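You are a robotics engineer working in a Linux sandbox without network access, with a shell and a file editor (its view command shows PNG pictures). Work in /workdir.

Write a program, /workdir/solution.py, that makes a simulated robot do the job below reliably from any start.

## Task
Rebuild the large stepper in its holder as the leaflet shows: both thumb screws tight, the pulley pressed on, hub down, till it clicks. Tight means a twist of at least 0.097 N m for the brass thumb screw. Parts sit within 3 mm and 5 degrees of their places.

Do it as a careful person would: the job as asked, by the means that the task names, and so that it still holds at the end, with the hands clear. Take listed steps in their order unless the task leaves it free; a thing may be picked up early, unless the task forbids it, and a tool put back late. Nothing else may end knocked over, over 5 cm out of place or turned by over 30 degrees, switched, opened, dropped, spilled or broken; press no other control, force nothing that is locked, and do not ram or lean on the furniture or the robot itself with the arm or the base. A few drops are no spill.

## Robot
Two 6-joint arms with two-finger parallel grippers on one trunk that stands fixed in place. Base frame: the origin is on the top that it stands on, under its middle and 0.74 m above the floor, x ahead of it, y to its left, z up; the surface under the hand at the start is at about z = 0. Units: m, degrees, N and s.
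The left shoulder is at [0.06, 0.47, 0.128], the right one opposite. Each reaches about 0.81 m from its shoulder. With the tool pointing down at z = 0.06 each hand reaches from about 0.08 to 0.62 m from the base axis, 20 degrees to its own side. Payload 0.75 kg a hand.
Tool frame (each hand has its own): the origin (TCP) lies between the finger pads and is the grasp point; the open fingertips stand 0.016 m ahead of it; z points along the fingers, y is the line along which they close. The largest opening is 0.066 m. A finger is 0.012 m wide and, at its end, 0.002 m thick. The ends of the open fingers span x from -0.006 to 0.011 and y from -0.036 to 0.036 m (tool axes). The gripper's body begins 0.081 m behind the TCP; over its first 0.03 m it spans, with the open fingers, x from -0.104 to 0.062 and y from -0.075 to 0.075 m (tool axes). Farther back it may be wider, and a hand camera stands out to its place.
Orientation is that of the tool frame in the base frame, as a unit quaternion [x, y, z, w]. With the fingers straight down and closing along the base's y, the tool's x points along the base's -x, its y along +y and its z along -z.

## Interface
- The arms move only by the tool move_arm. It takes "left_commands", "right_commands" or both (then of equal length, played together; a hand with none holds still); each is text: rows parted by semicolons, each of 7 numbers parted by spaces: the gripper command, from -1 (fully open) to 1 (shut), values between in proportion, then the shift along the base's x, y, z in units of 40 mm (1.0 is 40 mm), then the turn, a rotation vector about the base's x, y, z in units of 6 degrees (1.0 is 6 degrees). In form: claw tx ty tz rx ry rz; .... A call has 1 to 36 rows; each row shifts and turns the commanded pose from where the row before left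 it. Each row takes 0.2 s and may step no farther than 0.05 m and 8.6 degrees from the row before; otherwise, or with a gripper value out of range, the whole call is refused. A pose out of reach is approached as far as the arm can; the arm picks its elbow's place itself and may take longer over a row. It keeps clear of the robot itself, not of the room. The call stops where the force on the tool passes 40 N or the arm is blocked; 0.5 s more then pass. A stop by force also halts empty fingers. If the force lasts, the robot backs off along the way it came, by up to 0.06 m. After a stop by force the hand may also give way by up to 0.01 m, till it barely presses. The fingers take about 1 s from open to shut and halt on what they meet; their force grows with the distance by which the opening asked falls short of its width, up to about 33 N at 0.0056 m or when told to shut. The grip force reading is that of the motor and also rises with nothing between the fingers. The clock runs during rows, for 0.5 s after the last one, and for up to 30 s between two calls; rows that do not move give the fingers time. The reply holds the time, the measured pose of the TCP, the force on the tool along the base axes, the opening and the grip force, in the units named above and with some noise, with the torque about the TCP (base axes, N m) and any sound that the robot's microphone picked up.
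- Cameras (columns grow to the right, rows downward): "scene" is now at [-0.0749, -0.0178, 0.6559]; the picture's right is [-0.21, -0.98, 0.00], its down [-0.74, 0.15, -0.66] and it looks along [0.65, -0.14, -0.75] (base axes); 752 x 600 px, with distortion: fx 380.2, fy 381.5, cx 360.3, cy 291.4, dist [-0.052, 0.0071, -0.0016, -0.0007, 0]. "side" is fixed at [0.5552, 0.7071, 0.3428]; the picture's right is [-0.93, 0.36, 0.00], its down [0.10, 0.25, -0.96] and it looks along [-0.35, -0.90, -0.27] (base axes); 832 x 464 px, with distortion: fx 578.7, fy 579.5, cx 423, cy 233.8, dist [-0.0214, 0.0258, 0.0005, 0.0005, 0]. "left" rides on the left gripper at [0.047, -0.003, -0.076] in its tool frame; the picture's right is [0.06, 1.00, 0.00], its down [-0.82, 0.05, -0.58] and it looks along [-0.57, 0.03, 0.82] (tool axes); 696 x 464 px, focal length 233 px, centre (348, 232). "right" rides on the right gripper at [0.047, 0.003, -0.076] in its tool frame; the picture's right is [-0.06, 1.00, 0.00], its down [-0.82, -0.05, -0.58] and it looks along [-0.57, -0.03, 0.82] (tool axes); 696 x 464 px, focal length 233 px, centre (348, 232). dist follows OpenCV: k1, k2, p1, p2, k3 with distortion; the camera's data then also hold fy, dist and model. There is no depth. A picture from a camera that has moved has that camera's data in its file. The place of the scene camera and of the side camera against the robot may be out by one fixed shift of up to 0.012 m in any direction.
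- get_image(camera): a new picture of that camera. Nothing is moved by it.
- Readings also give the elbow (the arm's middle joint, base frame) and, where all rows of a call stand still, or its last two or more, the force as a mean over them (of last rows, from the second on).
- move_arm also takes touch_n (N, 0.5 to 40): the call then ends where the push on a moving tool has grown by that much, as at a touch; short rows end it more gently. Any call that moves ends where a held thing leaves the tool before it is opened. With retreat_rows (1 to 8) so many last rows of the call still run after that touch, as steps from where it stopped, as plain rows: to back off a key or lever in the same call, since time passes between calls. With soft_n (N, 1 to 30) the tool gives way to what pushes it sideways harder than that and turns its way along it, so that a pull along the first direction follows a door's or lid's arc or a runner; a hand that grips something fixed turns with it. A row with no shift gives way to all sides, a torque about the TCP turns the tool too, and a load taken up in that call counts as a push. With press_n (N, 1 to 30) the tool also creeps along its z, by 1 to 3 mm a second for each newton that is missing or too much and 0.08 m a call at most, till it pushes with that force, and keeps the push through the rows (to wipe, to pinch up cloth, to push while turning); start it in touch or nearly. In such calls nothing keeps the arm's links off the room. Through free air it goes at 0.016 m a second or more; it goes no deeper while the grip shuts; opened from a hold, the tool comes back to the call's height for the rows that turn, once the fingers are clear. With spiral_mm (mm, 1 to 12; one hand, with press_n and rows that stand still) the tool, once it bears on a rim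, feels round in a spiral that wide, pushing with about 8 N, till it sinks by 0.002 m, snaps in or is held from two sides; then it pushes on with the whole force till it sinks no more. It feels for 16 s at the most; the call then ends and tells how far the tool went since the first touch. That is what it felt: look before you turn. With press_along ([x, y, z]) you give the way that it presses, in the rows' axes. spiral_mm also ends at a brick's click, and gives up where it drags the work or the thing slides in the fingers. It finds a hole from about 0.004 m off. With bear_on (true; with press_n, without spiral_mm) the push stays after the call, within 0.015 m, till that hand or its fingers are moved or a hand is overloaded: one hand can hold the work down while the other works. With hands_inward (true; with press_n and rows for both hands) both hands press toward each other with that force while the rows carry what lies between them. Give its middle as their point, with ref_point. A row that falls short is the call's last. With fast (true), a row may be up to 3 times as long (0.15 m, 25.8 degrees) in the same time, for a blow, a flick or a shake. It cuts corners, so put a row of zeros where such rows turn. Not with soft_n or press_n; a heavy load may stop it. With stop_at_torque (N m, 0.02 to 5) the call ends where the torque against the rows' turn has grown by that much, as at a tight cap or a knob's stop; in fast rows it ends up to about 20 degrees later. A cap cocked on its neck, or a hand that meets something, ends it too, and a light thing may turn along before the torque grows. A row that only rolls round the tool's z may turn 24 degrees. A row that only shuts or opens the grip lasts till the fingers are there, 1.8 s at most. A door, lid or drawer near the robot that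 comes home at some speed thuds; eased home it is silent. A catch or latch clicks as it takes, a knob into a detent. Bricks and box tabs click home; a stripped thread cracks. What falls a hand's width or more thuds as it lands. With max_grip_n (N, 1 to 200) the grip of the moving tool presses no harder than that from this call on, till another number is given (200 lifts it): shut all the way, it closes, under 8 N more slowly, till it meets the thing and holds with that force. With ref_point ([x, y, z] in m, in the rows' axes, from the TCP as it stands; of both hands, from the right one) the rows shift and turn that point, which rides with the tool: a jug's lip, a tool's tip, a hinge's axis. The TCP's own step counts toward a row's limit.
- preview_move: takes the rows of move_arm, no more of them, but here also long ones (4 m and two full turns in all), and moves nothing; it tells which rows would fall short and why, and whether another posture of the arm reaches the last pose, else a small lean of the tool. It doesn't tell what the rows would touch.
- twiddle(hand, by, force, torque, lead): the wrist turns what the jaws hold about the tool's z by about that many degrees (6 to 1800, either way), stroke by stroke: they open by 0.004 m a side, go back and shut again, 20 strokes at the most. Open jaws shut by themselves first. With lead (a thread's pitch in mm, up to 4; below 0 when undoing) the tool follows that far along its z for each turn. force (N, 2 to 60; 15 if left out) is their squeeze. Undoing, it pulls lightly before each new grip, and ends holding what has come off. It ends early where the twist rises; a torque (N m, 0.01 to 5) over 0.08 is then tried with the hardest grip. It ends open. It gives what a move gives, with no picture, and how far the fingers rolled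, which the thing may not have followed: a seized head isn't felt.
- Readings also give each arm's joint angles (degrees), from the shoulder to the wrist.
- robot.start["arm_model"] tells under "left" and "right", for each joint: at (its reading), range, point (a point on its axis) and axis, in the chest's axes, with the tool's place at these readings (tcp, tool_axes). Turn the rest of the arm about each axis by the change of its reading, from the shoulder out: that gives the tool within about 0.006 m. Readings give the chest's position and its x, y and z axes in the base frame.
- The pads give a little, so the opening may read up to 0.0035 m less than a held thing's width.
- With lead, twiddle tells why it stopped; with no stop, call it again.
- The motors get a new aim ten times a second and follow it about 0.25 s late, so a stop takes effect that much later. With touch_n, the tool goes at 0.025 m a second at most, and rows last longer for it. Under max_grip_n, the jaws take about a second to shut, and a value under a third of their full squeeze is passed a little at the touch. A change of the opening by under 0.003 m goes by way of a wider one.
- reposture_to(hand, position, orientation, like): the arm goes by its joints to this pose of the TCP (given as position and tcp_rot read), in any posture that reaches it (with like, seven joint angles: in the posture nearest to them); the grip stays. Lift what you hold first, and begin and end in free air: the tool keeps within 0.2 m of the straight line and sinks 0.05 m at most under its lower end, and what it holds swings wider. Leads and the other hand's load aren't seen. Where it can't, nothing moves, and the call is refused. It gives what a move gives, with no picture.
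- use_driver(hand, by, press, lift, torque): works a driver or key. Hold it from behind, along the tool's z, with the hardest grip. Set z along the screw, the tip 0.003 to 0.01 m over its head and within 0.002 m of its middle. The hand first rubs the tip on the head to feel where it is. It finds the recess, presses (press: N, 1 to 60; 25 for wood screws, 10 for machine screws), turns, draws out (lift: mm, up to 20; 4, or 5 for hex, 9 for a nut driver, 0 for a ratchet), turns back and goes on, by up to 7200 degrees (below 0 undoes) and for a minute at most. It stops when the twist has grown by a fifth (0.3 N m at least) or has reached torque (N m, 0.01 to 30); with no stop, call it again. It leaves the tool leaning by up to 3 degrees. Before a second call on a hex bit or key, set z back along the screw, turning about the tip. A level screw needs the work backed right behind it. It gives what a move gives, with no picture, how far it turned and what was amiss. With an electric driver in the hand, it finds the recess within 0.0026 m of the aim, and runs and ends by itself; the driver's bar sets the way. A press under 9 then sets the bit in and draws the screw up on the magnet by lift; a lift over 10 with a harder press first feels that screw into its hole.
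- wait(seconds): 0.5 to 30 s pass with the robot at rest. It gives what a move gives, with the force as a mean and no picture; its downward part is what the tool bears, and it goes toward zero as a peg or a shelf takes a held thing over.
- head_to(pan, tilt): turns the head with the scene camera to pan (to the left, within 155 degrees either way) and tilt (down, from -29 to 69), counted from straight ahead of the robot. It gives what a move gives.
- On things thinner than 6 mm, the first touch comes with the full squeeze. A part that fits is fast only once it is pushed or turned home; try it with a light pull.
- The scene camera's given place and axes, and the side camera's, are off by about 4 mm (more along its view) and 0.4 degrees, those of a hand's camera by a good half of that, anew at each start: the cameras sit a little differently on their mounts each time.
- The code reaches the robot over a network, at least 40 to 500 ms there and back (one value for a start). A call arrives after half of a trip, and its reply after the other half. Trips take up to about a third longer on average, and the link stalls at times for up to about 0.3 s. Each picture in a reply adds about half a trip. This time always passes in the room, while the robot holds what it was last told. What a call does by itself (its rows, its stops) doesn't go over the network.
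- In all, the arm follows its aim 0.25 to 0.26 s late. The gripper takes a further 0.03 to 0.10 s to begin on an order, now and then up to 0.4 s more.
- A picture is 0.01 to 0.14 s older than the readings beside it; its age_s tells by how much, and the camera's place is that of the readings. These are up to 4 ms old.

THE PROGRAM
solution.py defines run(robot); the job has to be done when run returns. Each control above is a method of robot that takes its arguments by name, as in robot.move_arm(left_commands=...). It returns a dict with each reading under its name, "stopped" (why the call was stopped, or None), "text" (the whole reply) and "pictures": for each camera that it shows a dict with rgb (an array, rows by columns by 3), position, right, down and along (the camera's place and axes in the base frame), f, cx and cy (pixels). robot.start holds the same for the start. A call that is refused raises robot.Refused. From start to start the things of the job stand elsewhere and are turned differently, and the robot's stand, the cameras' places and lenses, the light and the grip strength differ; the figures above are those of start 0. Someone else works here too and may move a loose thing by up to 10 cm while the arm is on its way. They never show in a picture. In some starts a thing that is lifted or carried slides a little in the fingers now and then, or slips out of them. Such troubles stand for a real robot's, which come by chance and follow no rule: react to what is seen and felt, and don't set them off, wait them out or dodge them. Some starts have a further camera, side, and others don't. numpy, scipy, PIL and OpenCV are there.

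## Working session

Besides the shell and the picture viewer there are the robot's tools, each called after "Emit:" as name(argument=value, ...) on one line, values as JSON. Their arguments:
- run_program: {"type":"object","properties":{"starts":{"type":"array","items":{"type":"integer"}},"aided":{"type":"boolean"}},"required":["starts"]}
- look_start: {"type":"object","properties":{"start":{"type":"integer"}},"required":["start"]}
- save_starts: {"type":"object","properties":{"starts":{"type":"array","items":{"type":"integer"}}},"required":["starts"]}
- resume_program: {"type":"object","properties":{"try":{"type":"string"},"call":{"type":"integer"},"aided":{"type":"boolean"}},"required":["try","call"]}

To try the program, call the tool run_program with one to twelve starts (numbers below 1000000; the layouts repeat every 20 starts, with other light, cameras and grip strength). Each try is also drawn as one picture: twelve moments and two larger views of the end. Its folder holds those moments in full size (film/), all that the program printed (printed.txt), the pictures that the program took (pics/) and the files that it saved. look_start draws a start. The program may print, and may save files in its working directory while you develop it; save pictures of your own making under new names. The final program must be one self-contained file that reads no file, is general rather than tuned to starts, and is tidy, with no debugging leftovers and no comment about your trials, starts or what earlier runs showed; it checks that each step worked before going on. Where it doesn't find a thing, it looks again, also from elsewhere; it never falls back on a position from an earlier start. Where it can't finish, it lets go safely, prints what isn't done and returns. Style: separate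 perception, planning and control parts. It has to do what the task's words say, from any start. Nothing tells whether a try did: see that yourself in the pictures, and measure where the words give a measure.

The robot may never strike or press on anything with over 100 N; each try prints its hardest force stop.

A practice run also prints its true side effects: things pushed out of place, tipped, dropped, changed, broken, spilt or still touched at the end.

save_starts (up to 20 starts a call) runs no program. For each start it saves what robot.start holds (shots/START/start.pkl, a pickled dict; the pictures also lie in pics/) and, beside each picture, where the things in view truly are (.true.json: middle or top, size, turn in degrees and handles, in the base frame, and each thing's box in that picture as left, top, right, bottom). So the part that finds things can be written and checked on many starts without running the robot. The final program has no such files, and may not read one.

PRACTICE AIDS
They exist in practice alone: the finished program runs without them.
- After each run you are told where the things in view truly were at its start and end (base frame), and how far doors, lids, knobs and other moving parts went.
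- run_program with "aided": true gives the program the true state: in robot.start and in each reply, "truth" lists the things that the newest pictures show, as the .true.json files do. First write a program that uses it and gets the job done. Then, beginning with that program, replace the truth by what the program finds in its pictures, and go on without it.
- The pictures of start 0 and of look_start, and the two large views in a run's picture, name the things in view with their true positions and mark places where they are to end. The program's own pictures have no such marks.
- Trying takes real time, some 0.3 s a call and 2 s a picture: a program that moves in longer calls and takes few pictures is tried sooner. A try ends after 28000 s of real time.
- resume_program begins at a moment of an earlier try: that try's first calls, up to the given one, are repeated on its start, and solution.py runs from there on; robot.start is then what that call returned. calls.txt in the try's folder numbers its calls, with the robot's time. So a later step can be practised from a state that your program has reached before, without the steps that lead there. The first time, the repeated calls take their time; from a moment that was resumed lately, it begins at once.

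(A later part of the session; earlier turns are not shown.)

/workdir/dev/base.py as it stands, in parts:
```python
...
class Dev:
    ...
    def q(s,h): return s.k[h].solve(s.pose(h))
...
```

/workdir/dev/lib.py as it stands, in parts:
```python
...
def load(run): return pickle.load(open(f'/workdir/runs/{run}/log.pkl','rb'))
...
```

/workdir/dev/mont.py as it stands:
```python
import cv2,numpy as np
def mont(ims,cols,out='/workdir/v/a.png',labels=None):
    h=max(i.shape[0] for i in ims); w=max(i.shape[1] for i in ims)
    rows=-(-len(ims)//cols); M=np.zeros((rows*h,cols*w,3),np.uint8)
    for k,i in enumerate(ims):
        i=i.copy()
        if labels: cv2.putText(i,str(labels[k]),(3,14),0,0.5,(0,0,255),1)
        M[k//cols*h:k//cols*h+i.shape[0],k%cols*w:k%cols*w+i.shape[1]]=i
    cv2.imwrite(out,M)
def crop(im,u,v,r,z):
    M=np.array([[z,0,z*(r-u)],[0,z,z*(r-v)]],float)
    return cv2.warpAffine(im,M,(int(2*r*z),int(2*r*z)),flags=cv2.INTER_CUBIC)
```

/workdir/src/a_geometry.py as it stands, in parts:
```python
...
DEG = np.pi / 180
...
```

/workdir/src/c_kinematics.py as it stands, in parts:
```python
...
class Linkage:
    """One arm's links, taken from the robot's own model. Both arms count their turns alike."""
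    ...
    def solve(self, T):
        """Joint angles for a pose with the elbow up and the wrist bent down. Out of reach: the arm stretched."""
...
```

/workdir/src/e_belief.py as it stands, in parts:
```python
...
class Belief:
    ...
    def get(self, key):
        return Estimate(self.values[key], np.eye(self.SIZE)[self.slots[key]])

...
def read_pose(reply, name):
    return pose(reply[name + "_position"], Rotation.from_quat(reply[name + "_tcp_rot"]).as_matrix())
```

View /workdir/runs/006_start14/film.png

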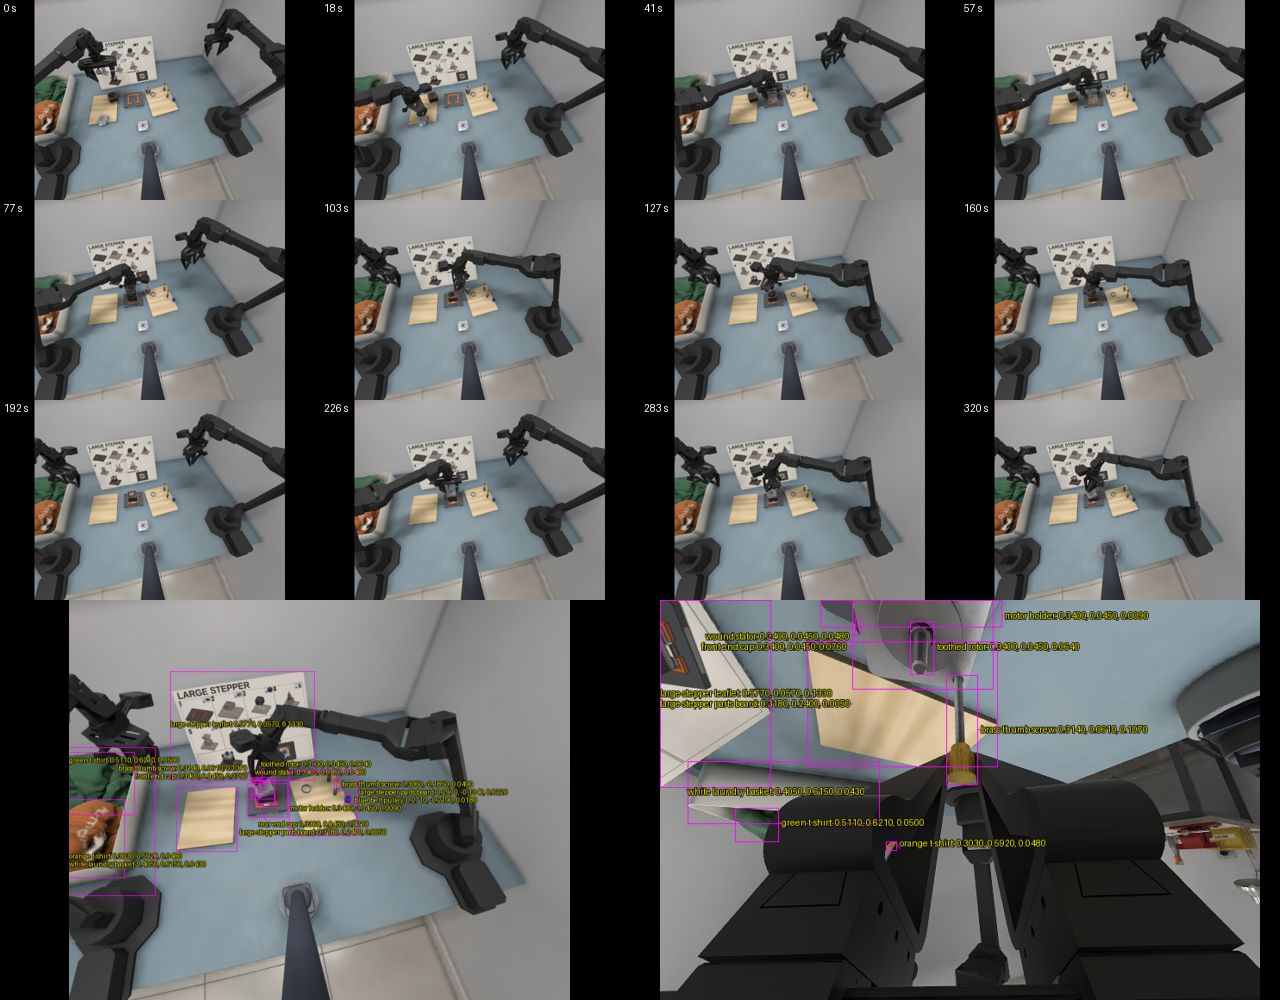

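```bash
cd /workdir && grep -v "vis   0" runs/006_start14/printed.txt | awk '/^\[224/{f=1} f' | grep -v "holder  \|rear end" | cut -c1-190 | head -60; python3 - <<'E'
import sys; sys.path.insert(0,'dev')
from lib import *
for r in ('006_start14','006_start8','006_start1'):
    L,D=load(r)
    print(set(e['stopped'] for e in L if e.get('stopped')))
E
```

```text
[224   240]    l front end cap sup 0.79 vis 174 sur 0.3 ok  d[-0. -0. -0. -0.  0. -0.] seat[-0.7 -0.2  4.  -0.1  0.2 -0.3]
[224   240]    l stator        sup 0.87 vis  27 sur 0.9 ok  d[ 0.   0.  -0.4 -0.1 -0.5  0.4] seat[-1.2 -0.3 -0.5 -0.8  1.2 -0. ]
[224   240]    l rotor         sup 0.64 vis  21 sur 1.0 ok  d[ 0.2  0.3 -0.2  0.1  0.2 -0. ] seat[-2.5  0.5  1.5 -0.1  2.2 -0. ]
[225   242]  move l pos [343.4  44.4  88.9] lag [-0.08  0.54  0.84 -0.06 -0.62  0.1 ] F [1.2, -1.6, 9.3] open 56.2
[226   242]    l front end cap sup 0.78 vis 167 sur 0.4 ok  d[-0.  -0.1  0.1 -0.3  0.1  0.1] seat[-1.1 -0.3  0.6 -0.6  0.9 -0.6]
[226   242]    l stator        sup 0.92 vis  26 sur 0.4 ok  d[ 0.1 -0.9  0.1 -0.6 -1.1 -0.1] seat[-1.3  0.7 -0.4 -0.3  2.2 -0.2]
[226   242]    l rotor         sup 0.63 vis  36 sur 2.8 ok  d[ 1.5  1.1 -0.3  0.7 -0.3 -0. ] seat[-3.  -0.3  1.2 -0.3  3.  -0. ]
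[227   244]  move l pos [343.4  44.5  88.8] lag [-0.06  0.58  0.9  -0.09 -0.79  0.12] F [-0.2, 0.2, 9.0] open 56.2
[228   244]    l front end cap sup 0.79 vis 165 sur 0.8 ok  d[ 0.  -0.  -0.  -0.2 -0.  -0.1] seat[-0.5 -0.   0.4 -0.1  2.  -0.7]
[228   244]    l stator        sup 0.93 vis  16 sur 0.4 ok  d[-0.  -0.1 -0.2  0.1  0.1  0. ] seat[-1.4  0.7 -0.5 -0.3  2.  -0.1]
[228   244]    l rotor         sup 0.70 vis  35 sur 2.2 ok  d[ 0.5  0.1 -0.2  0.1  0.2 -0. ] seat[-3.1 -0.7  1.  -0.4  2.9 -0. ]
[228   244] == let_go ['front end cap']
[229   246]  move l pos [343.4  44.6  88.9] lag [-0.06  0.58  0.9  -0.09 -0.79  0.12] F [0.4, -0.2, 8.4] open 56.2
[230   247]  move l pos [343.4  44.7  85.9] lag [-0.07  0.46  0.51 -0.08 -0.29 -0.12] F [1.9, -1.7, 2.6] open 66.1
[231   247]    l stator        sup 0.90 vis  17 sur 0.5 ok  d[-0.   0.1 -0.  -0.1 -0.1  0. ] seat[-1.4  0.5 -0.4 -0.2  2.  -0.1]
[231   247]    l rotor         sup 0.64 vis  35 sur 1.4 ok  d[ 0.1  0.3 -0.1 -0.2 -0.1  0. ] seat[-2.8 -0.8  0.7 -0.4  3.4  0. ]
[231   247]    l front end cap sup 0.80 vis 168 sur 3.5 ok  d[ 0.5  0.1  2.5 -0.4  0.5  0.2] seat[-0.1  0.1  0.1 -0.5  2.6 -0.7]
[232   250]  move l pos [344.2  43.6 120. ] lag [-0.04 -1.34 -0.22 -0.21  0.18  0.12] F [1.7, -1.1, -3.7] open 66.1
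[233   250]    l stator        sup 0.87 vis  25 sur 0.9 ok  d[-0.4  0.3  2.5 -0.4 -0.4  0. ] seat[-0.9  0.2  2.1  0.2  2.4 -0.1]
[233   250]    l rotor         sup 0.68 vis  26 sur 0.4 ok  d[-0.   0.  -0.  -0.1 -0.   0. ] seat[-2.5 -1.  -1.8 -0.2  3.6  0. ]
[233   250]    l front end cap sup 0.85 vis 150 sur 1.3 ok  d[-0.1  0.   0.4  0.1 -0.   0.1] seat[ 0.4 -0.3 -2.2 -0.   2.9 -0.6]
[233   250] == install ['thumb screw']
[233   250] PLAN thumb screw right tilt 30 cost 1.54 yaw 270 [ 51.   3. 119. -26.  34.  48.]
[234   254]  move l pos [330.  298.7 259.6] lag [-0.34 -1.17  1.97  1.13 -1.02 -0.36] F [4.5, -4.0, 1.9] open 66.1
[234   254] == inspect ['thumb screw']
[235   256]  move r pos [ 377.7 -168.6  131.2] lag [ 0.31  0.62  0.52 -0.29 -0.35 -0.37] F [-1.7, -1.2, 1.1] open 19.4
[236   256]    r thumb screw   sup 0.91 vis  30 sur 0.7 ok  d[-0.9 -0.1 -2.5 -0.1 -0.2  0. ]
[236   256] PLAN thumb screw right tilt 30 cost 1.55 yaw 270 [ 51.   3. 119. -26.  34.  49.]
[236   256] == pick ['thumb screw']
[237   260]  move r pos [ 361.5 -180.5  123.6] lag [-0.    0.75  0.56  0.51 -0.61 -0.17] F [1.0, -0.3, 3.0] open 34.6
[238   260]    r thumb screw   sup 0.66 vis  70 sur 1.6 ok  d[ 0.7  1.5  1.8 -0.  -0.3  0. ]
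[239   262]  move r pos [ 361.6 -181.6   94.6] lag [-0.44  0.78  0.58  0.29 -1.01  0.17] F [-0.4, 0.6, 2.1] open 34.6
[240   262]    r thumb screw   sup 0.64 vis  82 sur 1.2 ok  d[ 0.1 -0.4  1.  -0.1 -0.   0. ]
[240   262]  steer [-1.03  0.95  0.92  0.09  0.43 -0.04]
[241   264]  move r pos [ 362.2 -181.3   94.2] lag [-0.52  0.72  0.56  0.56 -1.05 -0.35] F [-2.0, -0.5, 2.8] open 34.6
[242   264]    r thumb screw   sup 0.63 vis  85 sur 0.5 ok  d[ 0.  -0.2  0.1 -0.1  0.  -0. ]
[243   266]  move r pos [ 362.3 -181.4   94. ] lag [-0.51  0.71  0.52  0.58 -1.01 -0.37] F [-0.5, 0.9, 1.9] open 13.3
[244   268]  move r pos [ 364.1 -180.9  141.5] lag [-0.38 -0.55 -0.03  0.69 -0.56 -0.64] F [-0.9, 0.6, -4.0] open 13.3
[245   268]    r thumb screw   sup 0.80 vis  74 sur 0.5 ok  d[ 0.7  0.1 -0.3 -0.2 -0.   0.1] seat[-243.   -67.3   36.3    0.2   -0.5    0.1]
[245   268] == set_in ['thumb screw']
[246   272]  move r pos [323.5  66.9 176.8] lag [ 0.63 -1.95  1.95 -0.73 -1.34 -0.11] F [6.1, 7.6, 2.3] open 13.3
[247   272]    r thumb screw   sup 0.83 vis  75 sur 0.4 ok  d[ 0.  -0.7  0.1 -0.1  0.2  0. ] seat[ 2.1 -1.  73.4  1.4  0.   0. ]
[248   272]    r thumb screw   sup 0.82 vis  75 sur 0.1 ok  d[0.  0.  0.  0.1 0.  0. ] seat[ 2.1 -1.  73.4  1.4 -0.   0. ]
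[248   272]    r rotor         sup 0.82 vis  29 sur 0.9 ok  d[-0.2  0.1  0.4 -0.1 -0.2  0. ] seat[-2.3 -0.9 -1.4 -0.3  3.7  0. ]
[248   272]    r front end cap sup 0.88 vis  80 sur 1.9 ok  d[-0.4 -0.4  0.7  0.2 -0.3  0. ] seat[ 0.1 -0.7 -1.7  0.1  2.6 -0.6]
[249   274]  move r pos [319.   65.  167.2] lag [ 0.51 -1.96  1.16 -0.77 -0.62  0.13] F [7.7, 10.5, 1.2] open 13.3
[250   274]    r thumb screw   sup 0.81 vis  74 sur 0.3 ok  d[ 0.  -0.1 -0.  -0.1  0.   0. ] seat[-0.1  1.5 63.5  0.   0.2  0. ]
[250   274]    r rotor         sup 0.81 vis  32 sur 0.9 ok  d[-0.3  0.3  0.1  0.1 -0.   0. ] seat[-2.  -1.  -1.4 -0.5  3.4  0. ]
[250   274]    r front end cap sup 0.86 vis  81 sur 1.1 ok  d[-0.2 -0.1  0.2  0.  -0.3  0.1] seat[ 0.3 -0.4 -2.1 -0.1  2.4 -0.5]
[250   274]  steer [ 1.34 -0.3   4.27  0.3   0.07 -0.02]
[251   276]  move r pos [319.4  64.4 171.1] lag [ 0.13 -2.11  0.91 -0.82 -1.05  0.1 ] F [0.3, -0.6, -3.4] open 13.3
[252   276]    r thumb screw   sup 0.81 vis  75 sur 0.3 ok  d[0. 0. 0. 0. 0. 0.] seat[-0.3  1.5 67.4  0.2  0.2  0. ]
[252   276]    r rotor         sup 0.82 vis  30 sur 0.8 ok  d[-0.3  0.2  0.   0.   0.   0. ] seat[-1.9 -0.9 -1.3 -0.5  3.3  0. ]
[252   276]    r front end cap sup 0.80 vis  79 sur 2.2 ok  d[ 0.   0.3 -0.  -0.2 -0.2  0.4] seat[ 0.5 -0.1 -2.4 -0.2  2.3 -0.2]
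[252   276]  steer [ 1.14  0.32  0.17  0.32 -0.26  0.1 ]
[253   278]  move r pos [320.   64.3 171.7] lag [ 0.14 -1.96  0.73 -1.06 -0.87  0.08] F [0.4, 1.6, -1.6] open 13.3
[254   278]    r thumb screw   sup 0.82 vis  75 sur 0.3 ok  d[ 0.1 -0.   0.   0.   0.   0. ] seat[-0.4  0.3 67.9  0.2  0.2  0. ]
[254   278]    r rotor         sup 0.84 vis  30 sur 0.5 ok  d[-0.1  0.1 -0.  -0.   0.1  0. ] seat[-1.9 -0.9 -1.4 -0.4  3.2  0. ]
[254   278]    r front end cap sup 0.81 vis  80 sur 1.7 ok  d[-0.1  0.1 -0.  -0.1 -0.1  0.3] seat[ 0.4 -0.2 -2.4 -0.1  2.3 -0.2]
[255   280]  move r pos [320.4  64.1 162.6] lag [ 0.21 -0.66  1.79 -0.82 -1.25  0.08] F [0.3, 1.2, 3.0] open 13.3
{"stopped in row 3 (right hand): the force on the tool changed by as much as was asked; the commanded pose now lies on the row's line, as far along as the tool got", "stopped in row 2 (left hand): the force on the tool changed by as much as was asked; the commanded pose now lies on the row's line, as far along as the tool got", "stopped in row 2 (right hand): the force on the tool changed by as much as was asked; the commanded pose now lies on the row's line, as far along as the tool got"}
{'stopped in row 2 (right hand): the force on the tool passed its limit at 40 N (the readings are from after the stop); the commanded pose is now the measured one', "stopped in row 3 (right hand): the force on the tool changed by as much as was asked; the commanded pose now lies on the row's line, as far along as the tool got", "stopped in row 2 (left hand): the force on the tool changed by as much as was asked; the commanded pose now lies on the row's line, as far along as the tool got", "stopped in row 1 (right hand): the force on the tool changed by as much as was asked; the commanded pose now lies on the row's line, as far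 along as the tool got", "stopped in row 2 (right hand): the force on the tool changed by as much as was asked; the commanded pose now lies on the row's line, as far along as the tool got"}
{"stopped in row 4 (right hand): the force on the tool changed by as much as was asked; the commanded pose now lies on the row's line, as far along as the tool got", "stopped in row 2 (right hand): the force on the tool changed by as much as was asked; the commanded pose now lies on the row's line, as far along as the tool got"}
```

```bash
cd /workdir && grep -v "vis   0" runs/006_start1/printed.txt | awk '/install \[.front/{f=1} f' | grep -v "holder  \|rear end" | cut -c1-190 | head -50; echo ------; grep -v "vis   0" runs/006_start8/printed.txt | awk '/install \[.rotor/{f=1} f' | grep -v "holder  \|rear end" | cut -c1-190 | head -90
```

```text
[136   168] == install ['front end cap']
[136   168] PLAN front end cap right tilt 20 cost 0.84 yaw 180 [ 59.  -4. 138. -22.  31.  51.]
[137   172]  move l pos [333.5 299.2 255.7] lag [-0.13 -0.87  0.58  1.23 -0.9  -0.56] F [-0.2, 0.6, -3.5] open 19.4
[138   175]  move r pos [270.4  38.2 186.1] lag [ 0.25  0.4  -1.03 -0.75  0.18  0.68] F [-2.6, -10.4, -3.3] open 66.1
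[139   175]    r stator        sup 0.92 vis 140 sur 2.1 ok  d[-0.5  0.1 -0.4 -0.3 -0.3  0. ] seat[-3.4 -1.2 -0.7 -3.3 -2.   0.3]
[139   175]    r rotor         sup 0.78 vis  72 sur 1.1 ok  d[ 2.2  3.3  1.4 -1.2  0.1 -0. ] seat[-2.2  3.1  6.2 -0.2 -0.2 -0. ]
[140   179]  move r pos [318.1  26.3 166.2] lag [ 0.41 -0.2  -0.41 -1.31 -1.25  0.37] F [-6.1, -7.8, -1.8] open 66.1
[141   179]    r stator        sup 0.89 vis 136 sur 2.8 ok  d[-0.4  0.  -0.5  0.1 -0.6 -0.1] seat[ 0.9 -0.3 -0.5 -1.5 -1.3 -0.6]
[141   179]    r rotor         sup 0.82 vis  83 sur 0.9 ok  d[-3.4  0.9 -1.  -0.3 -0.5 -0. ] seat[-3.1 -0.3  5.3  0.4 -0.4 -0. ]
[142   182]  move r pos [298.5  48.7 142.7] lag [ 0.63  0.18 -0.43 -1.7   0.24  1.6 ] F [1.1, -0.3, 2.4] open 66.1
[143   182]    r stator        sup 0.85 vis 150 sur 2.4 ok  d[-0.5 -0.1  0.1  0.2 -0.2  0. ] seat[ 0.7 -0.5 -0.6 -1.5 -1.1 -0.4]
[143   182]    r rotor         sup 0.73 vis  72 sur 3.3 ok  d[ 0.7 -0.4 -1.6  0.7  0.7 -0. ] seat[-2.6  0.5  3.7 -0.3  0.2 -0. ]
[143   182] == inspect ['front end cap']
[144   186]  move r pos [ 269.9 -206.4  104.5] lag [ 0.04  0.69  0.28 -0.97 -0.63  0.35] F [1.3, 1.3, 1.9] open 66.1
[145   186]    r front end cap sup 0.86 vis 155 sur 0.3 ok  d[ 0.9 -0.1  0.7  0.   0.8  0.3]
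[145   186] PLAN front end cap right tilt 20 cost 0.92 yaw 180 [ 59.  -4. 139. -23.  30.  52.]
[145   186] == pick ['front end cap']
[146   190]  move r pos [ 251.  -220.2   68.7] lag [ 0.1   1.01  0.3  -0.63 -0.42  0.82] F [0.4, 1.2, 3.2] open 66.1
[147   190]    r front end cap sup 0.88 vis 170 sur 1.0 ok  d[-0.4 -0.4  0.6  0.3 -0.1  0. ]
[147   190]  steer [-0.72  2.61 -1.92  0.44 -0.81 -0.56]
[148   192]  move r pos [ 251.8 -226.5   65.1] lag [-0.16  1.22 -0.69 -0.83 -0.36  0.71] F [-3.8, -4.3, -1.0] open 66.1
[149   192]    r front end cap sup 0.86 vis 169 sur 1.0 ok  d[-0.3 -0.3 -0.1  0.1  0.   0. ]
[149   192]  steer [-2.65 -3.2   1.28 -0.23  0.52  0.07]
[150   193]  move r pos [ 253.7 -223.2   66.1] lag [ 0.03  1.11 -0.53 -0.89 -0.51  0.78] F [-0.9, -4.0, 0.5] open 66.1
[151   193]    r front end cap sup 0.87 vis 171 sur 0.4 ok  d[ 0.1  0.1 -0.1  0.1  0.   0. ]
[152   195]  move r pos [ 251.1 -225.    35.8] lag [ 0.51  1.82 -0.41 -1.09 -0.02  1.51] F [0.2, 0.9, 3.9] open 66.1
[153   195]    r front end cap sup 0.82 vis 173 sur 0.8 ok  d[-0.2 -0.3  0.3  0.1  0.1  0.1]
[153   195]  steer [-2.8  -1.46 -0.36  0.25 -0.06 -0.35]
[154   197]  move r pos [ 251.5 -225.    32.9] lag [ 0.75  1.46 -1.12 -1.59  0.07  2.17] F [-1.9, -5.4, 0.4] open 66.1
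[155   197]    r front end cap sup 0.83 vis 173 sur 0.6 ok  d[-0.1  0.2  0.   0.   0.   0. ]
[155   197]  steer [-2.38 -1.52  2.53 -0.17  0.57 -0.16]
[156   198]  move r pos [ 252.1 -222.6   37.6] lag [ 0.37  0.57 -1.17 -1.17 -0.07  1.44] F [0.8, -0.1, -5.3] open 66.1
[157   198]    r front end cap sup 0.83 vis 174 sur 0.7 ok  d[ 0.1 -0.1 -0.1  0.1 -0.  -0.1]
[157   198]  steer [-0.2   0.15 -2.29  0.18 -0.36  0.08]
[158   200]  move r pos [ 252.9 -222.7   35.4] lag [ 0.04  1.65 -1.11 -1.02 -0.02  1.02] F [-1.9, -2.6, 1.4] open 66.1
[159   200]    r front end cap sup 0.82 vis 174 sur 0.6 ok  d[-0.1 -0.   0.2  0.  -0.  -0. ]
[160   202]  move r pos [ 253.3 -223.3   35.1] lag [ 0.19  1.6  -1.07 -1.19 -0.13  1.32] F [-3.2, -2.2, 2.1] open 56.3
[161   204]  move r pos [ 253.3 -223.6   64.8] lag [ 0.24  0.49 -1.27 -1.06  0.28  0.95] F [-1.2, 0.2, -5.3] open 56.3
[162   204]    r front end cap sup 0.81 vis 170 sur 0.8 ok  d[-1.1  1.   0.1  0.2  0.2  0. ] seat[-286.8   39.8  -26.6    0.1    0.1  -61.3]
[162   204] == set_in ['front end cap']
[163   208]  move r pos [311.9  59.6 137.1] lag [ 0.65  0.78  0.26 -1.35 -0.51  0.22] F [0.4, 1.1, 7.1] open 56.0
[164   208]    r front end cap sup 0.85 vis 162 sur 3.5 ok  d[ 0.2 -0.  -4.9 -0.2 -2.8 -0.4] seat[-0.8 -1.  40.6  0.8  3.4 -1.2]
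[165   208]    r front end cap sup 0.84 vis 162 sur 0.2 ok  d[-0.  -0.  -0.1 -0.  -0.   0. ] seat[-0.7 -0.9 40.5  0.9  3.4 -1.2]
[165   208]    r stator        sup 0.30 vis  67 sur 1.7 BAD d[ 0.1 -0.3  0.2  0.4  0.2  0. ] seat[ 0.9 -0.7 -0.3 -1.2 -0.6 -0.3]
[165   208]    r rotor         sup 0.28 vis  10 sur 0.6 BAD d[ 0.  -0.   0.   0.2  0.  -0. ] seat[-2.5  0.2  3.7  0.   0.4 -0. ]
[166   210]  move r pos [311.6  58.1 132.7] lag [ 0.28 -0.94  0.55 -1.23 -0.68  0.33] F [5.5, 9.9, 3.8] open 56.0
[167   210]    r front end cap sup 0.84 vis 164 sur 1.0 ok  d[-1.   0.   0.2 -0.   4.   0. ] seat[ 0.2 -0.6 36.6  0.  -3.6  0.2]
[167   210]    r stator        sup 0.28 vis  67 sur 1.5 BAD d[-0.1 -0.3  0.1  0.4 -0.1  0.1] seat[ 0.9 -0.7 -0.5 -1.3 -0.8 -0.2]
[167   210]    r rotor         sup 0.24 vis   8 sur 0.8 BAD d[ 0.  -0.1  0.1  0.2  0.  -0. ] seat[-2.4  0.3  3.7  0.   0.3 -0. ]
[167   210]  steer [-0.03 -1.17  3.76  0.12 -3.56 -0.08]
------
[ 87   104] == install ['rotor']
[ 87   104] PLAN rotor right tilt 20 cost 0.47 yaw 195 [ 38.  -7. 131.   2.  36.  -4.]
[ 88   108]  move l pos [329.5 298.2 262.1] lag [-0.   -1.05  2.45  1.34 -1.24  0.1 ] F [4.1, -4.0, 2.7] open 66.0
[ 89   111]  move r pos [348.6  24.  165.8] lag [ 0.53  0.77 -1.74 -0.83  0.71  0.53] F [-4.4, -9.3, -2.6] open 66.0
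[ 90   111]    r stator        sup 0.89 vis 155 sur 0.9 ok  d[ 0.1  0.2 -0.2  0.1 -0.1 -0. ] seat[ 0.4 -0.   1.4  2.9 -0.3  0.2]
[ 91   115]  move r pos [391.4   8.8 148.7] lag [ 0.19 -0.42  0.14 -1.2  -1.64 -0.15] F [-7.1, -8.4, -2.6] open 66.0
[ 92   115]    r stator        sup 0.90 vis 156 sur 1.6 ok  d[ 0.4  0.1  0.3 -0.1  0.1 -0.3] seat[ 0.8 -0.2  2.   2.2 -0.6 -0.3]
[ 93   118]  move r pos [379.2  26.3 125.8] lag [ 0.76  0.21  0.06 -1.75 -0.69  1.56] F [1.3, 0.5, 1.8] open 66.0
[ 94   118]    r stator        sup 0.89 vis 171 sur 2.3 ok  d[ 0.2 -0.1  0.8 -0.  -0.1  0. ] seat[ 0.8 -0.3  2.4  2.  -0.7 -0.1]
[ 94   118] == inspect ['rotor']
[ 95   122]  move r pos [ 341.4 -246.4  139.7] lag [ 0.46  0.73  0.35 -1.51 -0.97  0.88] F [-0.6, 0.2, 2.7] open 66.0
[ 96   122]    r rotor         sup 0.77 vis  56 sur 1.2 ok  d[-3.1  4.4 -2.3 -0.8 -0.3 -0.1]
[ 96   122] PLAN rotor right tilt 20 cost 0.34 yaw 225 [ 46.  -7. 132. -15.  36.  48.]
[ 96   122] == pick ['rotor']
[ 97   126]  move r pos [ 316.7 -257.3  122.4] lag [ 0.65  1.42 -0.12 -1.43 -0.19  1.66] F [0.8, -0.3, 3.2] open 30.1
[ 98   126]    r rotor         sup 0.67 vis 111 sur 1.4 ok  d[ 0.6  1.1  2.2  0.  -0.1  0. ]
[ 99   129]  move r pos [ 316.9 -260.4   78.2] lag [ 0.2   1.6  -0.2  -1.63 -0.32  2.18] F [0.7, 1.1, 3.7] open 30.1
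[100   129]    r rotor         sup 0.64 vis 133 sur 1.0 ok  d[-0.2  0.6 -0.  -0.2 -0.1  0.1]
[101   130]  move r pos [ 317.9 -260.5   77.8] lag [ 0.19  1.61 -0.4  -1.22  0.01  1.72] F [0.7, 1.5, 3.0] open 9.3
[102   133]  move r pos [ 316.8 -264.   107.1] lag [ 0.3   0.25 -1.09 -1.04 -0.49  0.86] F [-0.6, -0.2, -6.9] open 9.3
[103   133]    r rotor         sup 0.65 vis 113 sur 0.9 ok  d[-0.4 -0.6  0.7 -0.  -0.7  0.2] seat[297.2 -97.1  10.7   0.3   0.2   0.2]
[103   133] == set_in ['rotor']
[104   137]  move r pos [390.5  39.7 140.9] lag [ 0.79 -0.21  0.15 -1.8  -0.91  0.69] F [0.7, 1.9, 1.4] open 9.3
[105   137]    r rotor         sup 0.64 vis 107 sur 0.4 ok  d[-0.1  0.2  0.3 -0.2 -0.1  0. ] seat[ 0.4 -2.8 44.1 -1.5 -0.6  0. ]
[106   137]    r rotor         sup 0.64 vis 107 sur 0.1 ok  d[-0. -0. -0. -0. -0.  0.] seat[ 0.4 -2.9 43.8 -1.5 -0.6  0. ]
[106   137]    r stator        sup 0.82 vis 141 sur 1.4 ok  d[ 0.1  0.   0.5 -0.1 -0.2  0. ] seat[ 0.7 -0.2  2.2  1.8 -0.7 -0.1]
[107   140] STOP stopped in row 2 (right hand): the force on the tool changed by as much as was asked; the commanded pose now lies on the row's line, as far along as t
[107   140]  move r pos [391.1  37.5 135.9] lag [0. 0. 0. 0. 0. 0.] F [-0.5, -0.5, -0.5] open 9.3
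[108   140]    r rotor         sup 0.67 vis 107 sur 1.2 ok  d[-0.1  0.2 -0.2  0.2  0.1  0. ] seat[ 3.7 -2.2 38.9 -1.5 -1.4  0. ]
[108   140]    r stator        sup 0.82 vis 142 sur 1.5 ok  d[ 0.2 -0.1  0.4  0.  -0.1 -0. ] seat[ 0.8 -0.3  2.2  1.9 -0.5 -0.1]
[108   140]  steer [ 0.87 -3.39 12.68 -2.03  0.05  0.1 ]
[109   142]  move r pos [394.5  42.8 152.1] lag [ 0.19 -1.98  1.38 -0.17 -0.68 -0.2 ] F [8.8, 12.9, 0.2] open 9.3
[110   142]    r rotor         sup 0.61 vis 114 sur 1.0 ok  d[ 0.  -0.2  0.1 -0.2  0.  -0. ] seat[-3.   6.3 55.3  2.2 -0.1 -0. ]
[110   142]    r stator        sup 0.79 vis 138 sur 1.8 ok  d[ 0.2  0.   0.5 -0.1 -0.1 -0. ] seat[ 0.8 -0.2  2.4  1.7 -0.7 -0.1]
[110   142]  steer [ 2.16  6.61 -3.38  1.53 -1.58 -0.34]
[111   144]  move r pos [392.5  38.6 149.6] lag [-0.42 -1.74  1.16  0.34 -0.42 -0.17] F [10.0, 15.2, -0.2] open 9.3
[112   144]    r rotor         sup 0.67 vis 114 sur 0.9 ok  d[-0.  -0.1  0.1 -0.2  0.   0. ] seat[ 0.7  1.8 52.7  0.4  0.2  0. ]
[112   144]    r stator        sup 0.80 vis 134 sur 1.1 ok  d[ 0.1  0.1  0.3 -0.1 -0.1 -0. ] seat[ 0.8 -0.2  2.3  1.7 -0.6 -0.2]
[112   144]  steer [ 1.65  0.5  -1.12  0.33 -0.14  0.07]
[113   146]  move r pos [390.4  39.3 149.9] lag [-0.38 -1.66  1.07  0.13 -0.51 -0.3 ] F [4.4, 7.8, -2.2] open 9.3
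[114   146]    r rotor         sup 0.66 vis 113 sur 0.5 ok  d[-0.  -0.1  0.  -0.1 -0.   0. ] seat[-0.4 -1.2 52.9 -0.1  0.6  0. ]
[114   146]    r stator        sup 0.82 vis 140 sur 0.8 ok  d[ 0.1 -0.   0.2  0.  -0.  -0. ] seat[ 0.8 -0.3  2.2  1.7 -0.7 -0.2]
[114   146]  steer [-1.11 -0.31 -1.43  0.3   0.5   0.02]
[115   148]  move r pos [390.9  39.2 150.3] lag [-0.29 -1.61  1.05 -0.41 -0.5  -0.18] F [6.9, 9.9, -0.3] open 9.3
[116   148]    r rotor         sup 0.66 vis 113 sur 0.5 ok  d[-0.  -0.   0.  -0.1  0.   0. ] seat[-0.4 -0.4 53.3 -0.1  0.7  0. ]
[116   148]    r stator        sup 0.79 vis 139 sur 0.9 ok  d[ 0.  -0.   0.2 -0.  -0.1 -0.1] seat[ 0.8 -0.3  2.2  1.7 -0.7 -0.2]
[117   150]  move r pos [393.2  37.6 138.6] lag [-0.17 -1.54  0.69 -0.03 -0.1  -0.07] F [8.9, 13.3, -0.6] open 9.3
[118   150]    r rotor         sup 0.63 vis 107 sur 0.4 ok  d[ 0.1 -0.4 -0.  -0.4 -0.  -0. ] seat[ 1.1  2.3 41.4  0.7  0.8 -0. ]
[118   150]    r stator        sup 0.81 vis 137 sur 1.4 ok  d[ 0.1 -0.1  0.4  0.  -0.  -0.1] seat[ 0.9 -0.3  2.5  1.7 -0.7 -0.2]
[119   153] STOP stopped in row 2 (right hand): the force on the tool changed by as much as was asked; the commanded pose now lies on the row's line, as far along as t
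[119   153]  move r pos [393.   36.8 137.9] lag [0. 0. 0. 0. 0. 0.] F [4.9, 7.4, 1.8] open 9.3
[120   153]    r rotor         sup 0.63 vis 106 sur 0.6 ok  d[ 0.  -0.1  0.1 -0.2 -0.   0. ] seat[ 2.6  2.1 40.9  0.4  0.5  0. ]
[120   153]    r stator        sup 0.81 vis 136 sur 1.2 ok  d[ 0.1 -0.   0.3 -0.  -0.  -0. ] seat[ 0.8 -0.3  2.5  1.6 -0.6 -0.2]
[120   153]  steer [ 3.37 -0.51 -2.82  0.56  0.02  0.48]
[121   154]  move r pos [391.1  37.1 138.1] lag [ 0.34  0.46 -0.51 -0.15 -0.24 -0.09] F [-7.6, -11.9, -4.9] open 9.3
[122   154]    r rotor         sup 0.65 vis 106 sur 0.6 ok  d[-0.   0.   0.1 -0.1 -0.   0. ] seat[ 2.1 -0.7 41.3 -0.1  0.5  0. ]
[122   154]    r stator        sup 0.82 vis 136 sur 1.0 ok  d[ 0.1 -0.1  0.2 -0.   0.  -0.1] seat[ 0.9 -0.3  2.4  1.6 -0.6 -0.3]
[122   154]  steer [ 0.93 -1.68 -3.48  0.34  0.4   0.1 ]
[123   156]  move r pos [393.4  38.4 135. ] lag [ 0.34  0.64 -0.79 -0.49 -0.05  0.89] F [-8.8, -12.0, -4.6] open 9.3
[124   156]    r rotor         sup 0.65 vis 106 sur 0.4 ok  d[-0.   0.   0.1 -0.  -0.  -0. ] seat[ 1.8  1.8 37.7  0.1 -0.  -0. ]
[124   156]    r stator        sup 0.82 vis 137 sur 0.8 ok  d[ 0.  -0.   0.2  0.  -0.  -0.1] seat[ 0.8 -0.3  2.4  1.6 -0.6 -0.3]
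[124   156]  steer [ 2.56  0.06  0.22  0.03 -0.01  0.04]
[125   158]  move r pos [392.7  41.  135.4] lag [ 0.34  0.52 -0.62 -0.2   0.3  -0.18] F [-2.5, -3.8, -2.5] open 9.3
[126   158]    r rotor         sup 0.64 vis 106 sur 0.5 ok  d[-0.1  0.   0.1 -0.   0.   0. ] seat[-1.8  1.1 38.7 -0.1  0.8  0. ]
[126   158]    r stator        sup 0.81 vis 144 sur 1.3 ok  d[ 0.1  0.   0.3 -0.  -0.1 -0. ] seat[ 0.9 -0.2  2.5  1.6 -0.7 -0.3]
[126   158]  steer [-0.47  1.99 -0.51  0.46  0.6   0.02]
[127   160]  move r pos [391.8  39.5 134.7] lag [ 0.32  0.52 -0.62 -0.54  0.    0.38] F [-5.5, -8.0, -3.9] open 9.3
[128   160]    r rotor         sup 0.64 vis 106 sur 0.6 ok  d[-0.1  0.   0.1 -0.   0.   0. ] seat[ 0.2 -0.  37.9 -0.2  0.3  0. ]
[128   160]    r stator        sup 0.80 vis 143 sur 1.0 ok  d[ 0.1  0.   0.2 -0.  -0.  -0.1] seat[ 0.9 -0.3  2.4  1.5 -0.7 -0.3]
[129   163]  move r pos [391.3  39.3 118.3] lag [ 0.22  0.25 -0.62 -0.32  0.49  0.1 ] F [4.6, 7.7, -0.8] open 9.3
[130   163]    r rotor         sup 0.65 vis  89 sur 0.6 ok  d[-0.1  0.4 -0.1  0.5  0.1  0. ] seat[ 0.6 -0.7 21.4 -0.5 -0.5  0. ]
[130   163]    r stator        sup 0.83 vis 152 sur 1.4 ok  d[ 0.1 -0.   0.3  0.1 -0.1 -0.1] seat[ 0.9 -0.3  2.6  1.7 -0.7 -0.4]
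[131   165] STOP stopped in row 3 (right hand): the force on the tool changed by as much as was asked; the commanded pose now lies on the row's line, as far along as t
[131   165]  move r pos [390.1  37.7 109.5] lag [0. 0. 0. 0. 0. 0.] F [-6.8, -8.6, -5.5] open 9.3
[132   165]    r rotor         sup 0.64 vis  82 sur 0.8 ok  d[ 0.  -0.2 -0.2 -0.   0.   0. ] seat[ 2.4 -2.4 12.2 -0.8 -0.8  0. ]
[132   165]    r stator        sup 0.83 vis 155 sur 1.7 ok  d[ 0.2 -0.2  0.2  0.1 -0.  -0.1] seat[ 1.1 -0.4  2.5  1.7 -0.7 -0.4]
[132   165]  steer [ 0.16 -3.03 -0.85 -1.18  0.02 -0.1 ]
[133   167]  move r pos [391.7  39.8 105.7] lag [ 0.04 -1.43  0.67 -0.19 -0.55  0.95] F [7.3, 10.3, 0.3] open 9.3
[134   167]    r rotor         sup 0.66 vis  80 sur 0.5 ok  d[ 0.1 -0.1 -0.1 -0.  -0.  -0. ] seat[ 0.1  0.4  8.5 -0.1 -0.4 -0. ]
[134   167]    r stator        sup 0.81 vis 157 sur 3.1 ok  d[-0.3  0.2  0.4 -0.1 -0.1 -0.3] seat[ 0.5 -0.1  2.7  1.5 -0.8 -0.5]
[134   167]  steer [ 0.15 -0.18  3.67 -0.32 -0.13 -0.15]
[135   169]  move r pos [391.2  39.7 105.2] lag [ 0.02 -1.28  0.81 -0.14 -0.64  0.78] F [4.2, 6.0, -0.4] open 9.3
[136   169]    r rotor         sup 0.65 vis  80 sur 0.3 ok  d[ 0.  -0.  -0.1  0.  -0.  -0. ] seat[ 0.  -0.1  7.8 -0.1 -0.3 -0. ]
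[136   169]    r stator        sup 0.81 vis 157 sur 2.4 ok  d[-0.3  0.1  0.2  0.  -0.1 -0.2] seat[ 0.5 -0.2  2.4  1.6 -0.7 -0.5]
[136   169]  steer [ 0.06 -0.1   3.82 -0.23 -0.15 -0.1 ]
[137   170]  move r pos [391.1  39.7 104.9] lag [-0.   -1.12  0.48  0.3  -0.04  0.65] F [7.7, 10.3, 0.2] open 9.3
[138   170]    r rotor         sup 0.63 vis  81 sur 0.4 ok  d[ 0.  -0.  -0.1  0.  -0.  -0. ] seat[-0.3 -0.3  7.3 -0.1 -0.1 -0. ]
[138   170]    r stator        sup 0.82 vis 157 sur 2.2 ok  d[-0.3  0.2  0.1  0.1 -0.1 -0.2] seat[ 0.5 -0.1  2.3  1.6 -0.6 -0.5]
[138   170]  steer [-0.29 -0.09  4.27 -0.15  0.02  0.02]
[139   172]  move r pos [391.1  39.4 107.7] lag [ 0.05 -1.02 -0.14  0.15 -0.32  0.6 ] F [-1.9, -3.3, -5.4] open 9.3
```

```bash
cd /workdir && grep -l preview_move runs/*/calls.txt; cat > dev/creep.py <<'E'
from lib import *
S=[]
for run,h,n0,n1 in (('006_start14','right',2,86),('006_start14','left',87,175),('006_start14','left',234,300),('006_start8','left',88,160)):
    L,D=load(run); k=Linkage(L[0]['arm_model'][h],np.array([0,0,.128]))
    E=[e for e in L[n0:n1] if h+'_position' in e]
    t=np.array([e['t'] for e in E]); q=np.array([k.solve(read_pose(e,h)) for e in E])/DEG
    print(run,h,np.round(t[:8]-t[0],1)); print((q[[1,2,3,5,8,12,-1]]-q[0]).round(3))
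E
python3 dev/creep.py; cat dev/tau.py dev/ramp2.py
```

```text
runs/002_start0/calls.txt
006_start14 right [ 0.   3.2  6.9  9.8 13.2 16.8 18.1 19.2]
[[-0.03  0.05 -0.09  0.11  0.01 -0.02]
 [ 0.02  0.11 -0.23  0.11  0.09  0.03]
 [ 0.07  0.08 -0.22  0.08 -0.    0.07]
 [ 0.13  0.14 -0.31  0.08  0.02  0.14]
 [ 0.15  0.18 -0.35  0.08  0.02  0.15]
 [ 0.19  0.23 -0.4   0.08  0.03  0.19]
 [ 0.2   0.28 -0.4   0.18 -0.06  0.21]]
006_start14 left [ 0.   3.6  6.4  8.9 12.  13.3 16.2 17.7]
[[ 0.07 -0.07  0.05 -0.    0.02  0.07]
 [ 0.08 -0.12  0.08 -0.    0.03  0.08]
 [ 0.08 -0.14  0.11 -0.    0.03  0.05]
 [ 0.1  -0.18  0.13 -0.    0.05  0.07]
 [ 0.02 -0.14  0.05  0.11  0.13 -0.01]
 [ 0.04 -0.2   0.06  0.11  0.18 -0.09]
 [ 0.18 -0.26  0.04  0.03  0.11  0.04]]
006_start14 left [ 0.   2.4  6.3  8.7 10.1 11.7 14.1 18.6]
[[ 0.03 -0.06  0.09 -0.   -0.02  0.03]
 [ 0.09 -0.14  0.15 -0.   -0.    0.09]
 [ 0.11 -0.1   0.12 -0.04  0.09  0.11]
 [ 0.12 -0.15  0.17 -0.04  0.09  0.12]
 [ 0.23 -0.28  0.32 -0.15  0.05  0.23]
 [ 0.22 -0.38  0.4  -0.12 -0.04  0.21]
 [ 0.25 -0.44  0.45 -0.09 -0.14  0.25]]
006_start8 left [ 0.   3.3  7.3 10.2 13.9 17.7 20.7 22.6]
[[-0.03  0.01  0.02  0.08  0.11 -0.14]
 [ 0.02 -0.02  0.07  0.08  0.09 -0.09]
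 [ 0.04 -0.06  0.11  0.08  0.08 -0.07]
 [ 0.09 -0.16  0.24  0.04  0.17 -0.02]
 [ 0.18 -0.24  0.31 -0.07  0.15  0.06]
 [ 0.17 -0.36  0.4  -0.04  0.07  0.06]
 [ 0.21 -0.28  0.18 -0.04  0.21  0.09]]
from lib import *
S=[]
for run,h in (('006_start14','left'),('006_start14','right'),('006_start8','left')):
    L,D=load(run); k=Linkage(L[0]['arm_model'][h],np.array([0,0,.128])); R=[]
    for n,e,A,seg in aims(L,h):
        T=read_pose(e,h); q=k.solve(T); w=np.r_[np.array(e[h+'_contact_force'])@T[:3,:3],np.array(e[h+'_wrist_torque'])@T[:3,:3]]
        R.append(np.r_[(k.solve(A)-q)/DEG,-k.jacobian(q).T@w,seg])
    R=np.array(R); S+=[(f'{run} {h} j{j}',R[:,j],R[:,6+j],R[:,12]) for j in range(6)]
plot(S,cols=6,W=330,H=300)
from base import *
for run in ('004_start13',):
    L=pickle.load(open(f'/workdir/runs/{run}/log.pkl','rb')); k=Linkage(L[0]['arm_model']['left'],np.array([0,0,.128]))
    R=[e for e in L if isinstance(e['tag'],tuple)]
    q0=k.solve(R[-1]['cmd']['left'])/DEG
    Q=np.array([np.array(e['left_joint angles'])[[0,1,3,4,5,6]]*[-1,1,1,-1,1,-1]-np.round(q0,1) for e in R])
    for j in range(6):
        print('j',j,' | '.join(' '.join('%.0f'%(10*x) for x in Q[16*i:16*i+16,j]) for i in range(6)))
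    print('pos-fk',np.array([(k.forward((q+np.round(q0,1))*DEG)[:3,3]-e['left_position'])*1e3 for q,e in zip(Q,R)]).std(0))
    # drift between move reply and picture
    M=None;D=[]
    for a,b in zip(L,L[1:]):
        if b['call']=='get_image' and 'left' in b['pictures']:
            c=b['pictures']['left']; C=pose(c['position'],Rotation.from_matrix(np.array([c['right'],c['down'],c['along']]).T).as_matrix())
            m=inverse(readpose(a,'left'))@C; D.append(to_twist(m)/np.r_[[MM]*3,[DEG]*3])
    D=np.array(D); print(D[:16].mean(0),D[:16].std(0),D[17:].mean(0),D[17:].std(0))
    print([round(b['t']-a['t'],1) for a,b in zip(R,R[1:])][:10])
    print(np.array([e['left_contact_force'] for e in R[16:48]]).T)
```

```bash
cd /workdir && grep -n preview runs/002_start0/calls.txt | cut -c1-250 | head -5; grep -n -i "row\|reach" runs/002_start0/printed.txt | cut -c1-400 | head; python3 - <<'E'
import json
for t in json.load(open('shots/14/pics/000_scene.true.json')) if False else []: pass
import glob
f=sorted(glob.glob('shots/14/pics/*scene*true*'))[0]
d=json.load(open(f))
for t in (d if isinstance(d,list) else d.get('things',d)): print({k:v for k,v in t.items() if k!='box'})
E
cat dev/shapefit.py | head -60
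```

```text
38:38 37.8 s preview_move
66:right hand would fall short: row 1 (row 1: the arm is stretched; short by 0.074 m and 0.0 degrees; no clear posture reaches the last pose from here)
{'name': 'motor holder', 'centre': [0.34, 0.045, 0.009], 'size': [0.13, 0.11, 0.017], 'yaw': -94.0, 'tilt': 0, 'foot_top_z': [0.0, 0.017]}
{'name': 'rear end cap', 'centre': [0.225, 0.244, 0.018], 'size': [0.056, 0.063, 0.018], 'yaw': -113.0, 'tilt': 0, 'foot_top_z': [0.009, 0.028]}
{'name': 'wound stator', 'centre': [0.376, 0.176, 0.029], 'size': [0.056, 0.056, 0.04], 'yaw': -173.0, 'tilt': 0, 'foot_top_z': [0.009, 0.049]}
{'name': 'toothed rotor', 'centre': [0.369, -0.063, 0.052], 'size': [0.032, 0.032, 0.085], 'yaw': -51.0, 'tilt': 0, 'foot_top_z': [0.009, 0.094]}
{'name': 'front end cap', 'centre': [0.141, 0.011, 0.01], 'size': [0.056, 0.056, 0.02], 'yaw': -3.0, 'tilt': 0, 'foot_top_z': [0.0, 0.02]}
{'name': 'brass thumb screw', 'centre': [0.366, -0.18, 0.049], 'size': [0.015, 0.015, 0.079], 'yaw': -85.0, 'tilt': 0, 'foot_top_z': [0.009, 0.088]}
{'name': 'brass thumb screw', 'centre': [0.306, -0.185, 0.049], 'size': [0.015, 0.015, 0.079], 'yaw': -85.0, 'tilt': 0, 'foot_top_z': [0.009, 0.088]}
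{'name': 'blue belt pulley', 'centre': [0.271, -0.219, 0.018], 'size': [0.022, 0.022, 0.019], 'yaw': 132.0, 'tilt': 0, 'foot_top_z': [0.009, 0.028]}
{'name': 'large stepper parts board', 'centre': [0.318, 0.24, 0.005], 'size': [0.17, 0.21, 0.009], 'yaw': -95.0, 'tilt': 0, 'foot_top_z': [0.0, 0.009]}
{'name': 'large stepper leaflet', 'centre': [0.577, 0.057, 0.133], 'size': [0.42, 0.193, 0.265], 'yaw': -88.0, 'tilt': 0, 'foot_top_z': [0.0, 0.265]}
{'name': 'large stepper parts board', 'centre': [0.297, -0.134, 0.022], 'size': [0.17, 0.21, 0.043], 'yaw': -85.0, 'tilt': 0, 'foot_top_z': [0.0, 0.043]}
import sys; sys.path.insert(0,'/workdir/dev')
import pickle
from mont import *
for f in ('a_geometry','b_shapes','d_edges'): exec(open(f'/workdir/src/{f}.py').read())
np.set_printoptions(precision=2,suppress=True,linewidth=200)
def holder(p):
    s=Shape(); s.prism(rectangle(130,110,p['c'],count=22),0,p['h'],foot=0.5,wall=0)
    o,i,g,H,h=p['o'],p['i'],p['g'],p['H'],p['h']; w=o-i; m=(o+i)/2
    for a,b,c in ((w,2*o,(m,0)),(w,2*o,(-m,0)),(2*o,w,(0,m)),(o-g,w,((o+g)/2,-m)),(o-g,w,(-(o+g)/2,-m))): s.block(rectangle(a,b,0,c,count=2),h,H)
    t=p['t']
    for z,pts,wt in ((H,[(g,-o),(o,-o),(o,o),(-o,o),(-o,-o),(-g,-o)],1),(h,[(g,-o),(o,-o),(o,o),(-o,o),(-o,-o),(-g,-o)],1),(h,[(g,-i),(i,-i),(i,i),(-i,i),(-i,-i),(-g,-i)],1),(H,[(g,-t),(t,-t),(t,t),(-t,t),(-t,-t),(-g,-t)],.5)):
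        for k,(a,b) in enumerate(zip(pts,pts[1:])): s.line((*a,z),(*b,z),6 if k in(0,4) else 18,wt)
    for sx in(1,-1):
        for z in (h,H): s.line((sx*g,-i,z),(sx*g,-o,z),2,.5)
    return s
def holes(s,p,z):
    for k in(1,-1): s.rim(circle(p['hr'],(k*p['hx'],k*p['hx']*p.get('_sg',1)),16),z,2,dark=True)
def rear(p):
    s=Shape(); s.prism(rectangle(56.4,56.4,p['c']),0,p['h'],foot=.5); holes(s,p,p['h'])
    s.rim(circle(p['r1']),p['h'],.5); s.rim(circle(p['r2']),p['H'],.5); s.rim(circle(p['r3']),p['h'],1)
    s.prism(rectangle(p['pw'],p['pd'],0,(0,-28.2-p['pd']/2),count=5),p['p0'],p['p1'],foot=.5,wall=0)
    return s
def stator(p):
    s=Shape(); s.prism(rectangle(56.4,56.4,p['c']),0,p['h'],foot=.7); holes(s,p,p['h'])
    s.rim(circle(p['r1']),p['h'])
    return s
def front(p):
    s=Shape(); s.prism(rectangle(56.4,56.4,p['c']),p['z0'],p['h'],foot=.5); holes(s,p,p['h'])
    s.prism(circle(p['r1']),p['h'],p['H'],top=.7,foot=0,wall=0); s.rim(circle(p['r2'],count=20),p['H'],1,dark=True)
    return s
def rotor(p):
    s=Shape()
    for r,a,b in (('rb','_0','b1'),('R','R0','R1'),('rb','u0','u1'),('rc','u1','c1'),('rs','c1','_L')):
        s.prism(circle(p[r],count=32 if p[r]>6 else 12),p[a],p[b])
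    return s
MODELS={'motor holder':(holder,dict(c=6,h=12,H=17,o=36,i=29,t=30,g=12),8.5),
 'rear end cap':(rear,dict(c=4,h=15.5,H=18.1,r1=24,r2=21,r3=12.5,z3=16,hr=3,hx=22,pw=18,pd=7,p0=5,p1=12),9.25),
 'wound stator':(stator,dict(c=4,h=40,hr=3,hx=22,r1=24.5,r2=16.5,z2=37),20),
 'front end cap':(front,dict(c=4,z0=2.5,h=18.3,H=20,r1=19,r2=5,hr=3,hx=22),10),
 'toothed rotor':(rotor,dict(rb=12,_0=0,b1=7,R=16,R0=12,R1=42,u0=47,u1=54,rc=5,c1=65,rs=3.2,_L=85),42.5)}
def views(run,names=None):
    L=pickle.load(open(f'/workdir/runs/{run}/log.pkl','rb')); out=[]
    for e in L:
        if e['call']=='get_image' and (names is None or e['tag'] in names):
            c=dict(list(e['pictures'].values())[0]); c['rgb']=cv2.imread(f'/workdir/runs/{run}/im%03d.png'%e['n'])[...,::-1]
            v=View(c); v.e=e; out.append(v)
    return out
def truth_pose(t,zc):
    T=standing(*t['centre'],t['yaw']*DEG)@pose((0,0,-zc*MM))
    if t['name']=='rear end cap': T=T@pose((0,3.5*MM,0))
    return T
def draw(v,items,z=3,r=None):
    ds=[trace(v,s,T,sc) for s,T,sc in items]; px=np.vstack([d.pixels for d in ds]); c=(px.max(0)+px.min(0))/2
    if r is None: r=(px.max(0)-px.min(0)).max()/2+10; z=250/r
    im=crop((255*(v.rgb[...,::-1]/255)**0.7).astype(np.uint8),*c,r,z)
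    for d in ds:
        for p,w in zip(d.pixels,d.weights): cv2.circle(im,tuple(((p-c+r)*z*16).astype(int)),14,(0,255,0) if w>.3 else (0,0,255),-1,cv2.LINE_AA,4)
    return im
def refine(build,p,vs,Ts,its=5,fixed=(),screens=lambda v:()):
    keys=[k for k in p if k[0]!='_' and k not in fixed]; p0=dict(p)
```

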